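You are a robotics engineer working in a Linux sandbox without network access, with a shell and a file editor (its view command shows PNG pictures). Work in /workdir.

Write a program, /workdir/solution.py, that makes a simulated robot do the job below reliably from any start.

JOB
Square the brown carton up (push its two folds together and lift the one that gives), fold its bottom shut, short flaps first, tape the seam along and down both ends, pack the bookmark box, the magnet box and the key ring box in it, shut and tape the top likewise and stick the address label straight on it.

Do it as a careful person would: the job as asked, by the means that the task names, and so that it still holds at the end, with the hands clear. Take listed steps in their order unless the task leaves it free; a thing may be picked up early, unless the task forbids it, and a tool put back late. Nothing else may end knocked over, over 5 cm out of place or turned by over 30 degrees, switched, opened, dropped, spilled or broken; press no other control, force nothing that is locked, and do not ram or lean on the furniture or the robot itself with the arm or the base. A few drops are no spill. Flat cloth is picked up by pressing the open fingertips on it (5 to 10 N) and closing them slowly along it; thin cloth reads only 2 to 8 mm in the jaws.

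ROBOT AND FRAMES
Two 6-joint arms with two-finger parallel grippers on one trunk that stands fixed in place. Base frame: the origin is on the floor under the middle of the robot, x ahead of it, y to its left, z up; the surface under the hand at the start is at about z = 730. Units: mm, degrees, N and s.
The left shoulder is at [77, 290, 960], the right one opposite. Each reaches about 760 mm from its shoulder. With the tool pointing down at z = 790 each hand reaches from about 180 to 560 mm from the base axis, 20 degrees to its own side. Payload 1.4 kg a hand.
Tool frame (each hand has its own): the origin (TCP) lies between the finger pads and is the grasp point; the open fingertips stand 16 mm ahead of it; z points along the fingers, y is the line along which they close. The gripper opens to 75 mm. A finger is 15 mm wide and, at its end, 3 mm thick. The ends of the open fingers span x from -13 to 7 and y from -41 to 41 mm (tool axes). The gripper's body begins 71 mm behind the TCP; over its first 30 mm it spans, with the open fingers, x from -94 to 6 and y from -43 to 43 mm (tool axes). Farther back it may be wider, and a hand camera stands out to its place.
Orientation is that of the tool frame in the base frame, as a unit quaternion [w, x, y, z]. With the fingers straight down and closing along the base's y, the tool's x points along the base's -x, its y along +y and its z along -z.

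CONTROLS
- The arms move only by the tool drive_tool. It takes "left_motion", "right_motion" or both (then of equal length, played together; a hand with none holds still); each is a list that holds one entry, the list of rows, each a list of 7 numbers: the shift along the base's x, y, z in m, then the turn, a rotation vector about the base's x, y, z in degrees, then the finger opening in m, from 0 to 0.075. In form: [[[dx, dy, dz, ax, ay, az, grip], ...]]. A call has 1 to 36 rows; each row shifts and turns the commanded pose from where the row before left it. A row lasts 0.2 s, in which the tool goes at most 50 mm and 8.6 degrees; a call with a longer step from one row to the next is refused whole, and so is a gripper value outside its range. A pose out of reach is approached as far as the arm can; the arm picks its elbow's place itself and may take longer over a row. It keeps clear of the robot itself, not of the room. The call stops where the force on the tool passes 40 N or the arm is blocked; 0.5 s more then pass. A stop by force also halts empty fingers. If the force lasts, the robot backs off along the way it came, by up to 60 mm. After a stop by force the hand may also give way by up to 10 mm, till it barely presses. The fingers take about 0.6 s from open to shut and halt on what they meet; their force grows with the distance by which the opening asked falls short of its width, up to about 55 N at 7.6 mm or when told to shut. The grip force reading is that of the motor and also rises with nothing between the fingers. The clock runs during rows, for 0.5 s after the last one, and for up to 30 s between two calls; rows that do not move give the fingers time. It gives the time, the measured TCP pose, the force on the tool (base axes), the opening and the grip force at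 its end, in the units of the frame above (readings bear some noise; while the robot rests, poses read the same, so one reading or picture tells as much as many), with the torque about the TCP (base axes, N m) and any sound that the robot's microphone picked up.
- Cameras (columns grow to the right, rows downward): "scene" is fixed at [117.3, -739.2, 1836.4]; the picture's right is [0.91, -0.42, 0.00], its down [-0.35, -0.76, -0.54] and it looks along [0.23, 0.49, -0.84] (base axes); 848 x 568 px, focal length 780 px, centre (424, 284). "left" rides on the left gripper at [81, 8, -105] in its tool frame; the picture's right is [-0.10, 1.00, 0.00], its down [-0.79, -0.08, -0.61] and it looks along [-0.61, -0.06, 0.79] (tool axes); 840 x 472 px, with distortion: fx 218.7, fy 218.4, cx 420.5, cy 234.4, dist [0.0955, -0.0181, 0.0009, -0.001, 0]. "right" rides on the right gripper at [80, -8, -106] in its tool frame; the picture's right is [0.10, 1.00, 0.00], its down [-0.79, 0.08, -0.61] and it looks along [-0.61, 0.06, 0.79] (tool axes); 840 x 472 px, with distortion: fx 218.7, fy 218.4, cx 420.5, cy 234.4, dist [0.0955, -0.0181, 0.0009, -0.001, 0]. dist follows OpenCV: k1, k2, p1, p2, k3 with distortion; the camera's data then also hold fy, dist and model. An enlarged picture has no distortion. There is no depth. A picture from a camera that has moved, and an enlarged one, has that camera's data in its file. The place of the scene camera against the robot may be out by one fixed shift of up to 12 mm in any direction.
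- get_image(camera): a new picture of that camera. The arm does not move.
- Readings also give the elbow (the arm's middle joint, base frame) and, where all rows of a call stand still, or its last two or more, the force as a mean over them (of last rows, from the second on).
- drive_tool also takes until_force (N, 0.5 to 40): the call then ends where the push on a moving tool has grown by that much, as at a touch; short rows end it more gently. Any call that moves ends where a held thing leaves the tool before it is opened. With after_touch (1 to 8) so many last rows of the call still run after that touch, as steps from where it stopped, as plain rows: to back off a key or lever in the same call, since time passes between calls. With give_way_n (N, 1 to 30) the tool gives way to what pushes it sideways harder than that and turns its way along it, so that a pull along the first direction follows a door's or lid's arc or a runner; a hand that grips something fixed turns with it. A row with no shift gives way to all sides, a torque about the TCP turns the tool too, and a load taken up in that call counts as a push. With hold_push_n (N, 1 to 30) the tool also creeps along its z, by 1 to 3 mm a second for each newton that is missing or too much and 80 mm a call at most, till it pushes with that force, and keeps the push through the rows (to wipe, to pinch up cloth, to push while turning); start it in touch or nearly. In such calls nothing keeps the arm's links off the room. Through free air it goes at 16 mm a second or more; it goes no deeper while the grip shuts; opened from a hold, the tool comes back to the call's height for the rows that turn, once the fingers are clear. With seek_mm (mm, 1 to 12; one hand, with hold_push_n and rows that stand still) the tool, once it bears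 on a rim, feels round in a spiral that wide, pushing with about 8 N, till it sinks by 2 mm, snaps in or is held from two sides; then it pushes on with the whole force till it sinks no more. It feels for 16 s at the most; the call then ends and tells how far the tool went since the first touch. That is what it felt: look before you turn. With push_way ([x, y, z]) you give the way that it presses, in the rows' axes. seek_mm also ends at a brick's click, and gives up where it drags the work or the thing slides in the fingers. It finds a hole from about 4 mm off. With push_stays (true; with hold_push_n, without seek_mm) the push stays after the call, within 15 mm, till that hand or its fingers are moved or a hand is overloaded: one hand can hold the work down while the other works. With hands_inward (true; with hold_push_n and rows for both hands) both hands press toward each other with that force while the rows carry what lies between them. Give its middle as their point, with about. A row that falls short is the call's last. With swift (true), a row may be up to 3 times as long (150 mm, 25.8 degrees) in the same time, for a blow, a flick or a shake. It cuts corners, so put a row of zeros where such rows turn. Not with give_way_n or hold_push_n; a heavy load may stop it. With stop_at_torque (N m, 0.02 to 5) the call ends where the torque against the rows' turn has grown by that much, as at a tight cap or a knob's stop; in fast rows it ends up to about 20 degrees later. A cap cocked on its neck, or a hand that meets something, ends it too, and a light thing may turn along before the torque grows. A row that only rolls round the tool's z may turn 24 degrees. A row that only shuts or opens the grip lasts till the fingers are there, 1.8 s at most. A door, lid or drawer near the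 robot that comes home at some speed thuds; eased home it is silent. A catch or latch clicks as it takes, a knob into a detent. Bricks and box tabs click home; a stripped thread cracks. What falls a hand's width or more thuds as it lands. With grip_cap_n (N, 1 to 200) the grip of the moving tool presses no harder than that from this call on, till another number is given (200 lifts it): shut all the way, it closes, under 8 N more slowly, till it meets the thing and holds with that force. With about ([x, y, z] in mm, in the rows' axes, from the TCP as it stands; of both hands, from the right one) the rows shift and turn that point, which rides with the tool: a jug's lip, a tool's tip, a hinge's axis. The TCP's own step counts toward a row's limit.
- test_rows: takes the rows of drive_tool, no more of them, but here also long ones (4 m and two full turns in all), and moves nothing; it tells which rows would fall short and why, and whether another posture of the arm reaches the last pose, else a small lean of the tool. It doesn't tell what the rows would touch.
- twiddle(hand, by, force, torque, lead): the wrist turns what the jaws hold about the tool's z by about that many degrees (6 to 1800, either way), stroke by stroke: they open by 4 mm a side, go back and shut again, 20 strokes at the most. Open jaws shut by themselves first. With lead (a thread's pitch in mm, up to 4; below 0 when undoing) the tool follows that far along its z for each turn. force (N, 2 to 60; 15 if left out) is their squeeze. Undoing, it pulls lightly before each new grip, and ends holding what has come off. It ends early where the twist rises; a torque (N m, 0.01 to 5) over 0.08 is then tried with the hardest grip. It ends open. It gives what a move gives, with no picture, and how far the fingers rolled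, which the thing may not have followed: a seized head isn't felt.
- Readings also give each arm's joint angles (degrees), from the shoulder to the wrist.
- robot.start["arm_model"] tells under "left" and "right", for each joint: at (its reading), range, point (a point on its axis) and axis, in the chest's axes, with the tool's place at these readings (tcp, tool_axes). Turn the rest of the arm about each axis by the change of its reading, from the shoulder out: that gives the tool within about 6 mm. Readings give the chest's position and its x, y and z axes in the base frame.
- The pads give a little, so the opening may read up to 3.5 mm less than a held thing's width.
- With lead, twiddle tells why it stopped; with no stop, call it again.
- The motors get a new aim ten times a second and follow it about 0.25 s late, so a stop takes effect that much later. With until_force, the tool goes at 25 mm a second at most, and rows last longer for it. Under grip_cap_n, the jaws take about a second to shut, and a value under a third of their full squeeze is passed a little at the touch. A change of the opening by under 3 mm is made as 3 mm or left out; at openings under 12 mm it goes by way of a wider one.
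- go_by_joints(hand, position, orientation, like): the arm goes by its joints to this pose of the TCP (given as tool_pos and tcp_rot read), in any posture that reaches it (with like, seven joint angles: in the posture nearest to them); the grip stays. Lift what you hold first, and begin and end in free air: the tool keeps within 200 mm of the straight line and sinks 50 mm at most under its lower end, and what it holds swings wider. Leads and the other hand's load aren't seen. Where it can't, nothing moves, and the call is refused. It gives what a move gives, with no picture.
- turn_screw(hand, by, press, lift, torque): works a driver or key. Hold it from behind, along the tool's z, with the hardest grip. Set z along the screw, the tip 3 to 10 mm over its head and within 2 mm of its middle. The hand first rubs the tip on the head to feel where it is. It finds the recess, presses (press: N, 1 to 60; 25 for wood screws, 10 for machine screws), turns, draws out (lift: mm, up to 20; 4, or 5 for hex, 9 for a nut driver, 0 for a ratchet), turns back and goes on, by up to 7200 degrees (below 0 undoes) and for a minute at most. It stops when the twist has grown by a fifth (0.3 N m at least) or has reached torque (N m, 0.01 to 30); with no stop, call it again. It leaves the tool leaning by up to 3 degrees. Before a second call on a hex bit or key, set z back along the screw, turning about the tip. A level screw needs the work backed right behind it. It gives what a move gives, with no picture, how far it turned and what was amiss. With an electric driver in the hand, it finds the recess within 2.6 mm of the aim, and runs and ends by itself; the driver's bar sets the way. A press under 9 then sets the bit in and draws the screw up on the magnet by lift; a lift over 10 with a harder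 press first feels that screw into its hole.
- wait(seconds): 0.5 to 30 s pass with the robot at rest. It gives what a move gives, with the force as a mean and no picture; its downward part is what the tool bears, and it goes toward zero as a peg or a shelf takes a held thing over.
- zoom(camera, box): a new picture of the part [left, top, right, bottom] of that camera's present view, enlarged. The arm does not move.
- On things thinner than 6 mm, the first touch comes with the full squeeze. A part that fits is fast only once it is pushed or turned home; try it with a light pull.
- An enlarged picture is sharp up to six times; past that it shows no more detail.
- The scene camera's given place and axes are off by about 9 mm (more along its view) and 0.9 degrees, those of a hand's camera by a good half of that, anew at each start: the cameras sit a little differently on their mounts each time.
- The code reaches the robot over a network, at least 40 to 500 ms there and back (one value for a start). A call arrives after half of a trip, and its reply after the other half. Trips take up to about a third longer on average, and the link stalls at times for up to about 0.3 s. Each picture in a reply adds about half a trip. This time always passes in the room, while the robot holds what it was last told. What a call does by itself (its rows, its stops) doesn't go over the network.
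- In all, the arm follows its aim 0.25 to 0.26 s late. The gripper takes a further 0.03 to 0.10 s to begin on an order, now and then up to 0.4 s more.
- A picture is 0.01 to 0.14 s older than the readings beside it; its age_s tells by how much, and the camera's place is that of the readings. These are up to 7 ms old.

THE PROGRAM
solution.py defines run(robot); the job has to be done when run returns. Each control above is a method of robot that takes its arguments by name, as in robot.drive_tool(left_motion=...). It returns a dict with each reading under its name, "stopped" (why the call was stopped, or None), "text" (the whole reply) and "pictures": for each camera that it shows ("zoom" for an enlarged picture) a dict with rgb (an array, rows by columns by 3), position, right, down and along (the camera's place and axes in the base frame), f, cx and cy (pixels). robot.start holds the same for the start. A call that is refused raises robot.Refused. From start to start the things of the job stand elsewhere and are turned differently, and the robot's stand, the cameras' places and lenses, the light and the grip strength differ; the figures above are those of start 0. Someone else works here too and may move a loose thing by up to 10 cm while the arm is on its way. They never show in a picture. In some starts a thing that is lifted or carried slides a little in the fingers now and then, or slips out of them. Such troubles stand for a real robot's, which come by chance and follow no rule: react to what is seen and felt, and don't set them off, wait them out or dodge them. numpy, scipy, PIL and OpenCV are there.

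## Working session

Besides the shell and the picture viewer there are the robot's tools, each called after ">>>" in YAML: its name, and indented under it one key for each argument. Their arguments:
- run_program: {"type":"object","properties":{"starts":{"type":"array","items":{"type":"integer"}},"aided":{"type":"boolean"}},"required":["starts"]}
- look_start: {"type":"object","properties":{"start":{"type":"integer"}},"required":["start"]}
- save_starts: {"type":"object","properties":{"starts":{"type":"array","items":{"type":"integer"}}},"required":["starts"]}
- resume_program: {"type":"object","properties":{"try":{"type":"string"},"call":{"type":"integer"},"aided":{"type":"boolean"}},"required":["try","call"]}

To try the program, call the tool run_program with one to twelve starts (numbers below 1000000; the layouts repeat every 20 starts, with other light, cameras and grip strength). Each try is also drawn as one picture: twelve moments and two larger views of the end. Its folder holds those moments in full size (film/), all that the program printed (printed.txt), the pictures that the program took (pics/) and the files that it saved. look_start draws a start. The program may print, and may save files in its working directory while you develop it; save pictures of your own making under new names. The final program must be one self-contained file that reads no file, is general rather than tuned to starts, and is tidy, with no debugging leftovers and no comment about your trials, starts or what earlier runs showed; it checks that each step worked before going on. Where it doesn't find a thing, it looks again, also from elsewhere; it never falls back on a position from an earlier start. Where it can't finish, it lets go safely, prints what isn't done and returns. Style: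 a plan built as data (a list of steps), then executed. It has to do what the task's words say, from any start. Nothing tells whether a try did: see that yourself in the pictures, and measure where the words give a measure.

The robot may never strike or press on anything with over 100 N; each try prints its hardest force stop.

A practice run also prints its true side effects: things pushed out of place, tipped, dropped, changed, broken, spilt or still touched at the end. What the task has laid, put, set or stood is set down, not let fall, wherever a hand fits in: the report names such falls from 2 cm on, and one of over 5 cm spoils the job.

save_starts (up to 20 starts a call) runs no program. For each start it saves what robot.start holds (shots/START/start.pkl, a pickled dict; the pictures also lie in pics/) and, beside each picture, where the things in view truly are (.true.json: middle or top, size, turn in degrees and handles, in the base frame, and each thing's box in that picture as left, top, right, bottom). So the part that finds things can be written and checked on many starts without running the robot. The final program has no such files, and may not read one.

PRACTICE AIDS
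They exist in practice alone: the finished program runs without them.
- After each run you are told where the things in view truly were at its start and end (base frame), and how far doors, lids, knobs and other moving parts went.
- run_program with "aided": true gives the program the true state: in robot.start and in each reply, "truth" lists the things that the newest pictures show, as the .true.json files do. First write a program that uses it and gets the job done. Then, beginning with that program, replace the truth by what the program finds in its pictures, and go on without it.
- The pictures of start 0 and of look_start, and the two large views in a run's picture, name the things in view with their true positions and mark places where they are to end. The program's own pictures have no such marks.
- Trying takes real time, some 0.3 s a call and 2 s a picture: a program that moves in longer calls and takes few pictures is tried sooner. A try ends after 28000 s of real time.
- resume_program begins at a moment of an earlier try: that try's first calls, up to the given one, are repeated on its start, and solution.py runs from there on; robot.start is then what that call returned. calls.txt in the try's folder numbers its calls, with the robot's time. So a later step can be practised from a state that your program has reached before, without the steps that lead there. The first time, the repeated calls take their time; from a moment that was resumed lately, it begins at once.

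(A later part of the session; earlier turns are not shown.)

View /workdir/w/a.png

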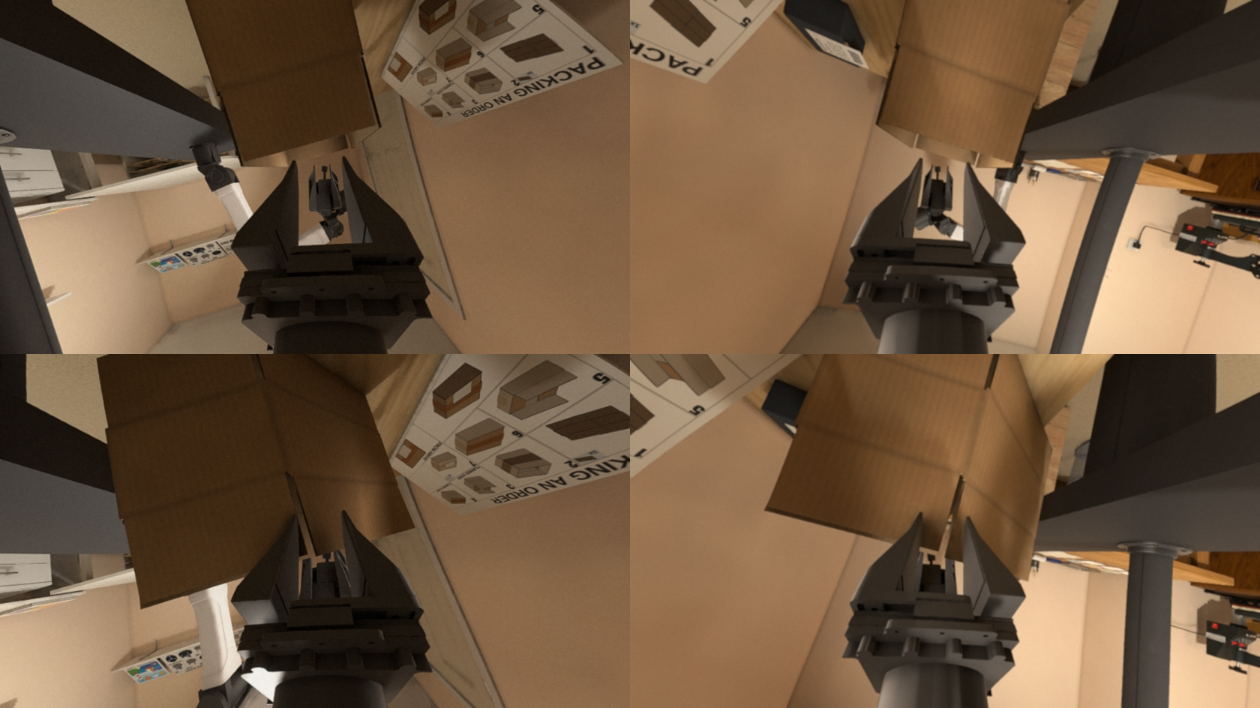

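```bash
cd /workdir; wc -l fin/*.py; cat fin/a_geometry.py fin/b_rig.py
```

```text
   243 fin/a_geometry.py
   420 fin/b_rig.py
   254 fin/c_sight.py
   315 fin/d_things.py
   253 fin/e_find.py
   227 fin/f_job.py
   216 fin/g_clear.py
   323 fin/h_open.py
   245 fin/i_fold.py
    87 fin/j_tape.py
   140 fin/k_turn.py
    98 fin/l_pack.py
   113 fin/m_label.py
   105 fin/z_plan.py
  3039 total
"""Makes up a flat carton, packs three boxes in it, tapes it shut and labels it.

The arms first calibrate themselves from what their cameras see. After that every
place is a true place in the base frame (mm, degrees, N), found with the hand cameras.
"""
import itertools
import math
import re
from collections import namedtuple
from contextlib import contextmanager
from dataclasses import dataclass, field, replace
from functools import cached_property, partial

import cv2
import numpy as np
from scipy import sparse
from scipy.spatial.distance import cdist
from scipy.spatial.transform import Rotation

LEFT, RIGHT = "left", "right"
HANDS = (LEFT, RIGHT)
SIDE = {LEFT: 1, RIGHT: -1}
OTHER = {LEFT: RIGHT, RIGHT: LEFT}
TABLE_Z = 730.0


class Trouble(Exception):
    """A step did not go as it should."""


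class Blocked(Trouble):
    """There is no way to a goal."""


class Moved(Trouble):
    """A thing is not where the step was planned for."""


# ---------------------------------------------------------------- geometry

def vec(*values):
    return np.array(values, float)


UP = vec(0, 0, 1)


def norm(v):
    return float(np.linalg.norm(v))


def unit(v):
    v = np.asarray(v, float)
    return v / np.linalg.norm(v, axis=-1, keepdims=True)


def cos_sin(angle):
    return math.cos(math.radians(angle)), math.sin(math.radians(angle))


def rx(angle):
    c, s = cos_sin(angle)
    return np.array([[1, 0, 0], [0, c, -s], [0, s, c]])


def ry(angle):
    c, s = cos_sin(angle)
    return np.array([[c, 0, s], [0, 1, 0], [-s, 0, c]])


def rz(angle):
    c, s = cos_sin(angle)
    return np.array([[c, -s, 0], [s, c, 0], [0, 0, 1]])


def spin(turn):
    """The rotation matrix of a rotation vector."""
    return cv2.Rodrigues(np.radians(np.asarray(turn, float)))[0]


def turn_of(rotation):
    """The rotation vector of a rotation matrix."""
    return np.degrees(Rotation.from_matrix(rotation).as_rotvec())


def heading(v):
    return math.degrees(math.atan2(v[1], v[0]))


def wrap(angle, about=0.0, period=360.0):
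    """The equivalent angle that lies nearest to `about`."""
    return about + (angle - about + period / 2) % period - period / 2


def axes(z, x):
    """The frame with this z whose x is nearest to the one given."""
    z = unit(z)
    x = unit(x - z * np.dot(x, z))
    return np.column_stack([x, np.cross(z, x), z])


def leaning(toward, tilt=0.0, roll=0.0):
    """Fingers down, their tips leaning toward a heading; at roll 0 the camera trails."""
    return rz(toward) @ ry(180 - tilt) @ rz(roll)


def sideways(toward, dip, camera_side):
    """Fingers along a heading and dipping, one above the other; +1 has the camera on their left."""
    return leaning(toward, 90 - dip, 90 * camera_side)


def at_height(point, z):
    return vec(point[0], point[1], z)


Block = namedtuple("Block", "centre rotation half")


def block(centre, rotation, half):
    return Block(np.asarray(centre, float), np.asarray(rotation, float), np.asarray(half, float))


def spanning(low, high):
    low, high = vec(*low), vec(*high)
    return block((low + high) / 2, np.eye(3), (high - low) / 2)


def stacked(blocks):
    return Block(*map(np.array, zip(*blocks)))


def gaps(points, solids):
    """Signed distances from stacked blocks (rows) to points (columns)."""
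    d = np.abs((points - solids.centre[:, None]) @ solids.rotation) - solids.half[:, None]
    return np.sqrt((np.maximum(d, 0) ** 2).sum(-1)) + np.minimum(d.max(-1), 0)


def best(options, score, enough=math.inf):
    """The best option and its score; score(option, floor) may give up below the floor."""
    winner, floor = None, -math.inf
    for option in options:
        value = score(option, floor)
        if value > floor:
            winner, floor = option, value
            if floor >= enough:
                break
    return winner, floor


# ---------------------------------------------------------------- kinematics

SHOULDER = {LEFT: vec(60, 300, 960), RIGHT: vec(60, -300, 960)}
LIMITS = np.array([[-148, 173], [-88, 118], [2, 175], [-88, 88], [2, 178], [-118, 118]], float)
STIFFNESS = vec(300, 300, 280, 17, 15, 12)  # N m per radian, of the motors
TIP = vec(3, 0, 16)  # the end of the shut fingers, in the tool frame
Chain = namedtuple("Chain", "axes points frames tcp rotation")


def chain(hand, q, shift=0.0, tilt=np.eye(3)):
    """Joint axes, points on them, link frames and the tool's pose; the shoulder may be shifted and tilted."""
    s, p1 = -SIDE[hand], SHOULDER[hand] + shift
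    f1 = tilt @ rz(s * q[0])
    f2 = f1 @ ry(q[1])
    f3 = f2 @ ry(q[2] - 90)
    f4 = f3 @ ry(q[3])
    f5 = f4 @ rz(s * (90 - q[4]))
    f6 = f5 @ rx(s * q[5])
    p2 = p1 + 20 * f1[:, 0]
    p3 = p2 + 264 * f2[:, 2]
    p4 = p3 + 245 * f3[:, 0] + 60 * f3[:, 2]
    p5 = p4 + 74 * f4[:, 0]
    rotation = f6[:, ::-1] * [-1, 1, 1]
    return Chain(np.array([s * f1[:, 2], f1[:, 1], f1[:, 1], f1[:, 1], -s * f4[:, 2], s * f5[:, 0]]),
                 np.array([p1, p2, p3, p4, p5, p5]), (f1, f2, f3, f4, f5),
                 p5 + rotation @ (44, 0, 166.3), rotation)


def forward(hand, q):
    return chain(hand, q)[3:]


def inverse(hand, tcp, rotation):
    """Joint angles for a pose (None out of reach) and their least margin to a limit."""
    s = -SIDE[hand]
    wrist = tcp - rotation @ (44, 0, 166.3) - SHOULDER[hand]
    swing = heading(wrist)
    wrist, z = rz(-swing) @ wrist, rz(-swing) @ rotation[:, 2]
    pitch = math.degrees(math.atan2(-z[2], z[0]))
    yaw = math.degrees(math.asin(min(1.0, max(-1.0, z[1]))))
    c, si = cos_sin(pitch)
    out, high = wrist[0] - 20 - 74 * c, wrist[2] + 74 * si
    upper, fore, span = 264, math.hypot(245, 60), math.hypot(out, high)
    c = (span ** 2 - upper ** 2 - fore ** 2) / (2 * upper * fore)
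    if abs(c) > 1:
        return None, -10 - abs(span - upper - fore) / 3
    bend = math.acos(c)
    q2 = math.degrees(math.atan2(out, high) - math.atan2(fore * math.sin(bend), upper + fore * c))
    q3 = math.degrees(bend + math.atan2(60, 245))
    rest = (rz(swing) @ ry(pitch) @ rz(yaw)).T @ rotation[:, 1]
    q = vec(s * swing, q2, q3, wrap(pitch - q2 - q3 + 90), 90 - s * yaw, s * heading(rest[1:]))
    return q, min((q - LIMITS[:, 0]).min(), (LIMITS[:, 1] - q).min(), math.degrees(bend))


def joint_torques(links, point, force, joints=6):
    """What a force at a point of the arm does to the joints before it (N m)."""
    x, y, z = force
    torque = (links.axes * ((point - links.points) @ np.array([[0, -z, y], [z, 0, -x], [-y, x, 0]]))).sum(1) / 1000
    torque[joints:] = 0
    return torque


def weight_torques(hand, q):
    links = chain(hand, q)
    p = links.points
    parts = ((13, (p[1] + p[2]) / 2, 2), (9, (p[2] + p[3]) / 2, 3), (4.5, (p[3] + p[4]) / 2, 4),
             (4, p[4], 5), (7, links.tcp + links.rotation @ (-36, 0, -95), 6))
    return sum(joint_torques(links, point, -weight * UP, joints) for weight, point, joints in parts)


@dataclass
class ArmModel:
    """How an arm and its camera truly lie, against what is read."""
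    hand: str
    mount_at: np.ndarray
    mount_axes: np.ndarray
    offsets: np.ndarray = field(default_factory=lambda: np.zeros(6))
    flex: np.ndarray = field(default_factory=lambda: vec(0, 0.07, 0.02, 0.4, 0.7, 0.1))
    shift: np.ndarray = field(default_factory=lambda: np.zeros(3))
    tilt: np.ndarray = field(default_factory=lambda: ry(-0.9))

    def links(self, q):
        return chain(self.hand, q, self.shift, self.tilt)

    def inverse(self, tcp, rotation):
        shoulder = SHOULDER[self.hand]
        return inverse(self.hand, shoulder + (tcp - shoulder - self.shift) @ self.tilt, self.tilt.T @ rotation)

    def error(self, q):
        return self.offsets + self.flex * weight_torques(self.hand, q)

    def camera(self, q_read):
        tcp, rotation = self.links(q_read + self.error(q_read))[3:]
        return tcp + rotation @ self.mount_at, rotation @ self.mount_axes


# ---------------------------------------------------------------- the arms

NO_PUSH = vec(0, 0, 0)
FINGER = np.array([[x, 1.5 + (16 - z) * 0.13, z, 1.5 + (16 - z) * 0.13] for z in (14, 7, -2, -13, -27, -44, -63)
                   for x in np.linspace(4, -11 - (16 - z) * 0.9, 3 + (16 - z) // 20)])
GRIPPER = np.array([[x, y, -86, 17] for x in (-80, -56, -32, -8) for y in (-29, 0, 29)]
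                   + [[-2, y, -68, 12] for y in (-24, 0, 24)]
                   + [[-44, 0, -122, 34], [0, 0, -118, 14], [30, 0, -118, 14], [58, 0, -116, 14]], float)
TOOL_BALLS, ARM_BALLS = 2 * len(FINGER) + len(GRIPPER) + 1, 16
ARMS_APART = 20  # what the robot itself wants between its arms, beyond their bulk
REACH_PER_DEGREE = vec(9, 9, 6, 4.5, 3.2, 2.2)
PLATE_FRONT, PLATE_Z = 161, (796, 860)  # the plate on which the arms stand
ROBOT_BODY = [spanning((-160, -420, PLATE_Z[0]), (PLATE_FRONT, 420, PLATE_Z[1])), spanning((-80, -45, 850), (10, 45, 1900)),
              spanning((-140, -150, 0), (95, 150, 800)), *(spanning((10, y - 50, 850), (112, y + 50, 980)) for y in (300, -300))]
OWN_BODY = stacked(ROBOT_BODY)


@dataclass(frozen=True)
class Aim:
    """Where a hand is to be, and with what force it is to push there at a point of the tool."""
    tcp: np.ndarray
    rotation: np.ndarray
    grip: float
    push: np.ndarray = field(default_factory=NO_PUSH.copy)
    at: np.ndarray = field(default_factory=TIP.copy)

    @property
    def point(self):
        return self.tcp + self.rotation @ self.at

    def moved(self, shift):
        return replace(self, tcp=self.tcp + shift, push=NO_PUSH)

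    def up(self, height):
        return self.moved(height * UP)

    def back(self, length):
        return self.moved(-length * self.rotation[:, 2])

    def gripping(self, grip):
        return replace(self, grip=grip)

    def pushing(self, force):
        return replace(self, push=np.asarray(force, float))

    def toward(self, other, share):
        def mix(a, b):
            return a + (b - a) * share
        rotation = spin(turn_of(other.rotation @ self.rotation.T) * share) @ self.rotation
        return Aim(mix(self.tcp, other.tcp), rotation, other.grip, mix(self.push, other.push), mix(self.at, other.at))


def tip_at(point, rotation, grip=0.0, at=TIP):
    return Aim(point - rotation @ at, rotation, grip, at=at)


def balls(hand, links, grip, cargo=None):
    """The bulk of an arm, as rows of x, y, z and radius."""
    finger = FINGER + (0, grip / 2, 0, 0)
    tool = [finger, finger * (1, -1, 1, 1), GRIPPER, [[84, 8 * SIDE[hand], -110, 22]]]
    tool = np.vstack(tool if cargo is None else tool + [cargo.bulk])
    tool[:, :3] = tool[:, :3] @ links.rotation.T + links.tcp
    _, shoulder, elbow, forearm_end, wrist, _ = links.points
    along, motor = links.frames[2][:, 0], links.frames[3][:, 2]
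    arm = [(*wrist, 35), (*(wrist + 60 * motor), 40), (*((wrist + forearm_end) / 2 + 20 * motor), 32), (*elbow, 58)]
    arm += [(*(forearm_end - d * along), 38 if d in (0, 240) else 34) for d in range(0, 241, 40)]
    arm += [(*(shoulder + (elbow - shoulder) * share), 42) for share in (0, 0.2, 0.4, 0.6, 0.8)]
    return np.vstack([tool, arm])


def apart(a, b):
    return (cdist(a[:, :3], b[:, :3]) - a[:, 3:] - b[:, 3]).min()


class Arm:
    """One arm: its model, what it was last told, and what it holds."""

    def __init__(self, hand, start):
        picture = start["pictures"][hand]
        self.hand, self.reading = hand, start
        tcp, rotation = self.sent = self.read_pose()
        facing = axes(np.array(picture["along"]), np.array(picture["right"]))
        self.model = ArmModel(hand, rotation.T @ (picture["position"] - tcp), rotation.T @ facing)
        self.trim = np.zeros(6)
        self.cargo = None  # what it holds, in the tool frame
        self.aim = Aim(tcp, rotation, 75.0)
        self.aim = self.here()

    def read(self, name):
        return self.reading[f"{self.hand}_{name}"]

    def read_pose(self):
        w, x, y, z = self.read("tcp_rot")
        return vec(*self.read("tool_pos")), Rotation.from_quat([x, y, z, w]).as_matrix()

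    def read_joints(self):
        return vec(*self.read("joint angles"))[[0, 1, 3, 4, 5, 6]]

    def loaded_joints(self):
        """The joints as read, less what the links bend under the load and the push."""
        q = self.read_joints()
        return q - self.model.flex * self.torques(q, self.aim)

    def joints(self):
        q = self.loaded_joints()
        return q + self.model.error(q)

    def pose(self, q=None):
        return self.model.links(self.joints() if q is None else q)[3:]

    def here(self):
        """The aim that asks for nothing but the present pose."""
        return Aim(*self.pose(), self.aim.grip, at=self.aim.at)

    def gap(self):
        return self.read("finger_gap")

    def bulk(self, q=None, grip=None):
        links = self.model.links(self.joints() if q is None else q)
        return balls(self.hand, links, self.gap() if grip is None else grip, self.cargo)

    def room(self, q, grip, own, solids):
        """The distance of the arm's bulk from the solids, and from the robot's body as the robot itself reckons it."""
        least = (gaps(own[:-5, :3], solids) - own[:-5, 3]).min()
        if (gaps(own[:-5, :3], OWN_BODY) - own[:-5, 3]).min() > 50:
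            return least
        read = balls(self.hand, chain(self.hand, q - self.model.error(q)), grip)[:-5]
        return min(least, (gaps(read[:, :3], OWN_BODY) - read[:, 3]).min() - 2)

    def solve(self, aim):
        """True joint angles for an aim, and how many degrees they stay off the limits."""
        q, margin = self.model.inverse(aim.tcp, aim.rotation)
        if q is None:
            return None, margin
        q_read = q - self.model.offsets
        return q, min((q_read - LIMITS[:, 0]).min(), (LIMITS[:, 1] - q_read).min(), q[2] - 18)

    def torques(self, q, aim):
        """What the joints have to bear for the load and the push."""
        links = self.model.links(q)
        torque = joint_torques(links, aim.point, aim.push)
        if self.cargo is not None:
            torque += joint_torques(links, self.cargo.carried(aim).at(*self.cargo.balance), self.cargo.weight * UP)
        return torque

    def command(self, aim):
        """The pose to ask for, so that the hand truly gets to the aim."""
        q, margin = self.solve(aim)
        if margin < -4:
            raise Trouble(f"the {self.hand} hand can't reach {aim.tcp.round()}")
        give = self.torques(q, aim) * (np.degrees(1 / STIFFNESS) + self.model.flex)
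        return forward(self.hand, q - self.model.error(q) + self.trim + give)

    def correct(self, share, blocked=NO_PUSH):
        """Trims the command by a share of what the hand is off, except along a blocked direction."""
        aim = self.aim.moved(blocked * np.dot(self.here().point - self.aim.point, blocked))
        wanted = self.solve(aim)[0]
        if wanted is not None:
            self.trim = self.trim + share * (wanted - self.joints())


class Rig:
    """Moves the arms in true coordinates, round the things that stand in the room."""

    def __init__(self, robot):
        self.robot = robot
        self.arms = {hand: Arm(hand, robot.start) for hand in HANDS}
        self.things = {}
        self.heard = []
        self.random = np.random.default_rng(0)

    def __getitem__(self, hand):
        return self.arms[hand]

    def solids(self, *without, extra=()):
        standing = [b for name, thing in self.things.items() if name not in without for b in thing.blocks()]
        return stacked(ROBOT_BODY + standing + list(extra))

    def take_reading(self, reply):
        for arm in self.arms.values():
            arm.reading = {name: value for name, value in reply.items() if name.startswith(arm.hand + "_")}
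        self.heard += re.findall(r"[a-z]+", " ".join(re.findall(r"heard: (.*)", reply["text"])))

    # -- straight moves

    def send(self, tracks, **options):
        """Plays equally long lists of aims. Gives the reason for a stop, if any."""
        poses = {hand: [self[hand].sent] + [self[hand].command(aim) for aim in track] for hand, track in tracks.items()}
        count = len(next(iter(tracks.values())))
        plan = []
        for i in range(count):
            ends = {hand: (Aim(*poses[hand][i], 0), Aim(*poses[hand][i + 1], tracks[hand][i].grip)) for hand in tracks}
            parts = max(rows_between(a, b, 49, 8.5) for a, b in ends.values())
            plan += [(i, {hand: a.toward(b, (k + 1) / parts) for hand, (a, b) in ends.items()}) for k in range(parts)]
        for first in range(0, len(plan), 36):
            batch = plan[first:first + 36]
            lines = {hand: [Aim(*self[hand].sent, 0)] + [row[hand] for _, row in batch] for hand in tracks}
            motions = {f"{hand}_motion": [[row_of(a, b) for a, b in zip(line, line[1:])]]
                       for hand, line in lines.items()}
            reply = self.robot.drive_tool(**motions, **options)
            self.take_reading(reply)
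            stop = reply["stopped"] or next((line for line in reply["text"].splitlines() if "out of reach" in line), None)
            for hand, line in lines.items():
                self.book(self[hand], line, tracks[hand][batch[-1][0]], stop)
            if stop:
                for hand in set(HANDS) - set(tracks):
                    self[hand].sent = self[hand].read_pose()
                return stop
        return None

    def brace(self, hand):
        """A stop slackens the idle hand too: this takes its push or its load up again."""
        if any(self[hand].aim.push) or self[hand].cargo is not None:
            self.send({hand: [self[hand].aim]})

    @staticmethod
    def book(arm, line, aim, stop):
        """Notes where a call has left the commanded pose."""
        if not stop:
            arm.sent, arm.aim = (line[-1].tcp, line[-1].rotation), aim
            return
        arm.sent = arm.read_pose()
        if "on the row's line" in stop:
            spots = [a.toward(b, share) for a, b in zip(line, line[1:]) for share in np.linspace(0, 1, 11)]
            nearest = min(spots, key=lambda spot: norm(spot.tcp - arm.sent[0]))
            arm.sent = nearest.tcp, nearest.rotation
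        arm.aim = aim
        arm.aim = arm.here()

    def move(self, *steps, speed=25, turn=7, touch=None, loose=False, **options):
        """Goes straight through the steps, each a dict of aims by hand; speed and turn are per row.

        With touch (N) it ends at a touch and tells whether there was one. With loose, it goes on
        when something that lay between the fingers leaves them.
        """
        latest = {hand: self[hand].aim for step in steps for hand in step}
        tracks = {hand: [] for hand in latest}
        for step in steps:
            goal = {**latest, **step}
            count = max(rows_between(latest[hand], goal[hand], speed, turn) for hand in goal)
            for hand in goal:
                tracks[hand] += [latest[hand].toward(goal[hand], (i + 1) / count) for i in range(count)]
            latest = goal
        if touch:
            options["until_force"] = touch
        stop, idle = self.send(tracks, **options), set(HANDS) - set(tracks)
        while stop and loose and "left the tool" in stop:
            for hand in idle:
                self.brace(hand)
            done = int(np.argmin(sum(cdist([self[hand].aim.tcp], [aim.tcp for aim in track])[0]
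                                     for hand, track in tracks.items())))
            done = min(done + 1, len(next(iter(tracks.values()))) - 1)
            tracks = {hand: track[done:] for hand, track in tracks.items()}
            stop = self.send(tracks, **options)
        if stop and not (touch and "as much as was asked" in stop):
            raise Trouble(stop.split(";")[0])
        for hand in idle if stop else ():
            self.brace(hand)
        return bool(stop)

    def grip(self, hands, opening, force=200):
        """Opens or shuts the fingers where they are."""
        step = {hand: self[hand].aim.gripping(opening) for hand in hands}
        self.move(step, loose=True, grip_cap_n=force)

    def settle(self, *hands):
        """Makes up for friction in the joints, until the hands are at their aims."""
        for _ in range(2):
            off = [hand for hand in hands if rows_between(self[hand].here(), self[hand].aim, 1.2, 0.7) > 1]
            if not off:
                return
            for hand in off:
                self[hand].correct(0.85)
            self.move({hand: self[hand].aim for hand in off})

    def feel_down(self, hand, depth, force=4):
        """Lowers the hand to a touch and gives the aim there."""
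        if not self.move({hand: self[hand].aim.up(-depth)}, speed=4, touch=force):
            raise Trouble(f"the {hand} hand found nothing under it")
        return self[hand].aim

    # -- moves through free air

    def clearance(self, hand, q, grip, solids, other):
        own = self[hand].bulk(q, grip)
        return min(self[hand].room(q, grip, own, solids), apart(own, other) - ARMS_APART)

    def ease(self, moments, without=(), floor=-math.inf):
        """The least margin over some moments, in mm to anything; a degree to a joint's limit counts as 3.

        A moment is a dict of aims by hand. Under "at" it may have a thing that the fingertips work on:
        to that and to the table, the fingers may come the nearer the nearer their tips are. Under
        "cargo" it may have what the hands hold, by hand.
        """
        least, solved = math.inf, []
        for moment in moments:
            joints = {}
            for hand in moment.keys() & HANDS:
                joints[hand], margin = self[hand].solve(moment[hand])
                least = min(least, 3 * margin if margin > 0 else margin - 200)
                if least <= floor or joints[hand] is None:
                    return least
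            solved.append((moment, joints))
        solids, table = self.solids("table", *without), self.things["table"].blocks()
        for moment, joints in solved:
            worked, bulks = stacked(table + (moment["at"].blocks() if "at" in moment else [])), []
            for hand, q in joints.items():
                aim = moment[hand]
                own = balls(hand, self[hand].model.links(q), aim.grip, moment.get("cargo", {}).get(hand))
                depth = np.linalg.norm(((own[:, :3] - aim.tcp) @ aim.rotation - TIP)[:, ::2], axis=1)
                depth[TOOL_BALLS:len(own) - ARM_BALLS] = 0
                close = (gaps(own[:, :3], worked).min(0) - own[:, 3]) * np.maximum(1, 90 / np.maximum(depth, 1))
                least = min(least, close[depth > 26].min(), self[hand].room(q, aim.grip, own, solids))
                bulks.append(own)
            if len(bulks) > 1:
                least = min(least, apart(*bulks))
            if least <= floor:
                break
        return least

    def route(self, hand, goal, solids, other, distance, room=28.0):
        """Joint angles of a way that keeps clear of everything and ends at that distance from the other arm, or None."""
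        arm = self[hand]
        low, high = LIMITS.T + arm.model.offsets + [[1], [-1]]
        first, (last, margin) = np.clip(arm.joints(), low, high), arm.solve(goal)
        grip = max(goal.grip, arm.gap())
        if margin < -1 or apart(arm.bulk(last, grip), other) < distance:
            return None
        ends = [(q, self.clearance(hand, q, grip, solids, other) - 3) for q in (first, last)]

        def free(a, b):
            count = math.ceil(span(a, b) / 18)
            for i in self.random.permutation(count):
                q = a + (b - a) * (i + 1) / count
                needed = min(room, *(least + 0.08 * span(q, end) for end, least in ends))
                if self.clearance(hand, q, grip, solids, other) < needed:
                    return False
            return True

        def sample(spread):
            q = first + (last - first) * self.random.random() + spread * (self.random.normal(size=6) * 20 - (0, 12, 0, 0, 0, 0))
            return np.clip(q, np.maximum(low, (-95, -60, 25, -88, 2, -118)), np.minimum(high, (100, 90, 165, 88, 178, 118)))

        return connect(first, last, free, sample)

    def travel(self, goals, without=(), speed=42):
        """Takes the hands to their goals through free air, one after the other."""
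        solids = self.solids(*without)
        for order in itertools.permutations(goals):
            bulks, routes = {hand: self[hand].bulk() for hand in HANDS}, {}
            for hand in order:
                routes[hand] = self.route(hand, goals[hand], solids, bulks[OTHER[hand]], 0 if hand == order[-1] else 45)
                if routes[hand] is None:
                    break
                bulks[hand] = self[hand].bulk(routes[hand][-1], goals[hand].grip)
            else:
                for hand, route in routes.items():
                    self.follow(hand, route, goals[hand], speed)
                return
        raise Blocked(f"no free way for the {' and '.join(goals)} hand")

    def follow(self, hand, route, goal, speed):
        arm, track = self[hand], []
        for a, b in zip(route, route[1:]):
            spots = [Aim(*arm.pose(a + (b - a) * share), goal.grip) for share in np.linspace(0, 1, 9)]
            count = math.ceil(sum(max(norm(u.tcp - v.tcp) / speed, norm(turn_of(u.rotation @ v.rotation.T)) * 5.4 / speed)
                                  for u, v in zip(spots, spots[1:])) + 1e-6)
            track += [Aim(*arm.pose(a + (b - a) * (i + 1) / count), goal.grip) for i in range(count)]
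            track.append(track[-1])
        track[-1] = goal
        arm.trim = np.zeros(6)
        stop = self.send({hand: track})
        if stop:
            raise (Blocked if "the other arm" in stop else Trouble)(stop.split(";")[0])
        if arm.cargo is None and rows_between(Aim(*arm.sent, 0), Aim(*arm.read_pose(), 0), 3, 1.5) > 1:
            arm.sent = arm.read_pose()
            self.move({hand: goal})


def rows_between(a, b, speed, turn):
    angle = norm(turn_of(b.rotation @ a.rotation.T))
    return max(1, math.ceil(max(norm(b.tcp - a.tcp) / speed, angle / turn) - 1e-6))


def row_of(a, b):
    return [*((b.tcp - a.tcp) / 1000).tolist(), *turn_of(b.rotation @ a.rotation.T).tolist(), float(b.grip) / 1000]


def span(a, b):
    """Roughly how far an arm sweeps between two sets of joint angles (mm)."""
    return norm((a - b) * REACH_PER_DEGREE)


def connect(first, last, free, sample, tries=500):
    """Grows a tree of free moves from each end until they meet, then cuts the corners."""
    if free(first, last):
        return [first, last]
    trees = [[first]], [[last]]

    def nearest(tree, q):
        return min(tree, key=lambda branch: span(branch[-1], q))

    for attempt in range(tries):
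        side, q = attempt % 2, sample(min(2.0, 0.4 + attempt / 100))
        branch = nearest(trees[side], q)
        q = branch[-1] + (q - branch[-1]) * min(1, (120 if attempt % 4 > 1 else 400) / max(span(q, branch[-1]), 1))
        if not free(branch[-1], q):
            continue
        trees[side].append(branch + [q])
        rest = nearest(trees[1 - side], q)
        if free(q, rest[-1]):
            way = branch + [q] + rest[::-1]
            way, short, i = way[::-1] if side else way, [first], 0
            while i < len(way) - 1:
                i = next(j for j in range(len(way) - 1, i, -1) if j == i + 1 or free(way[i], way[j]))
                short.append(way[i])
            return short
    return None
```

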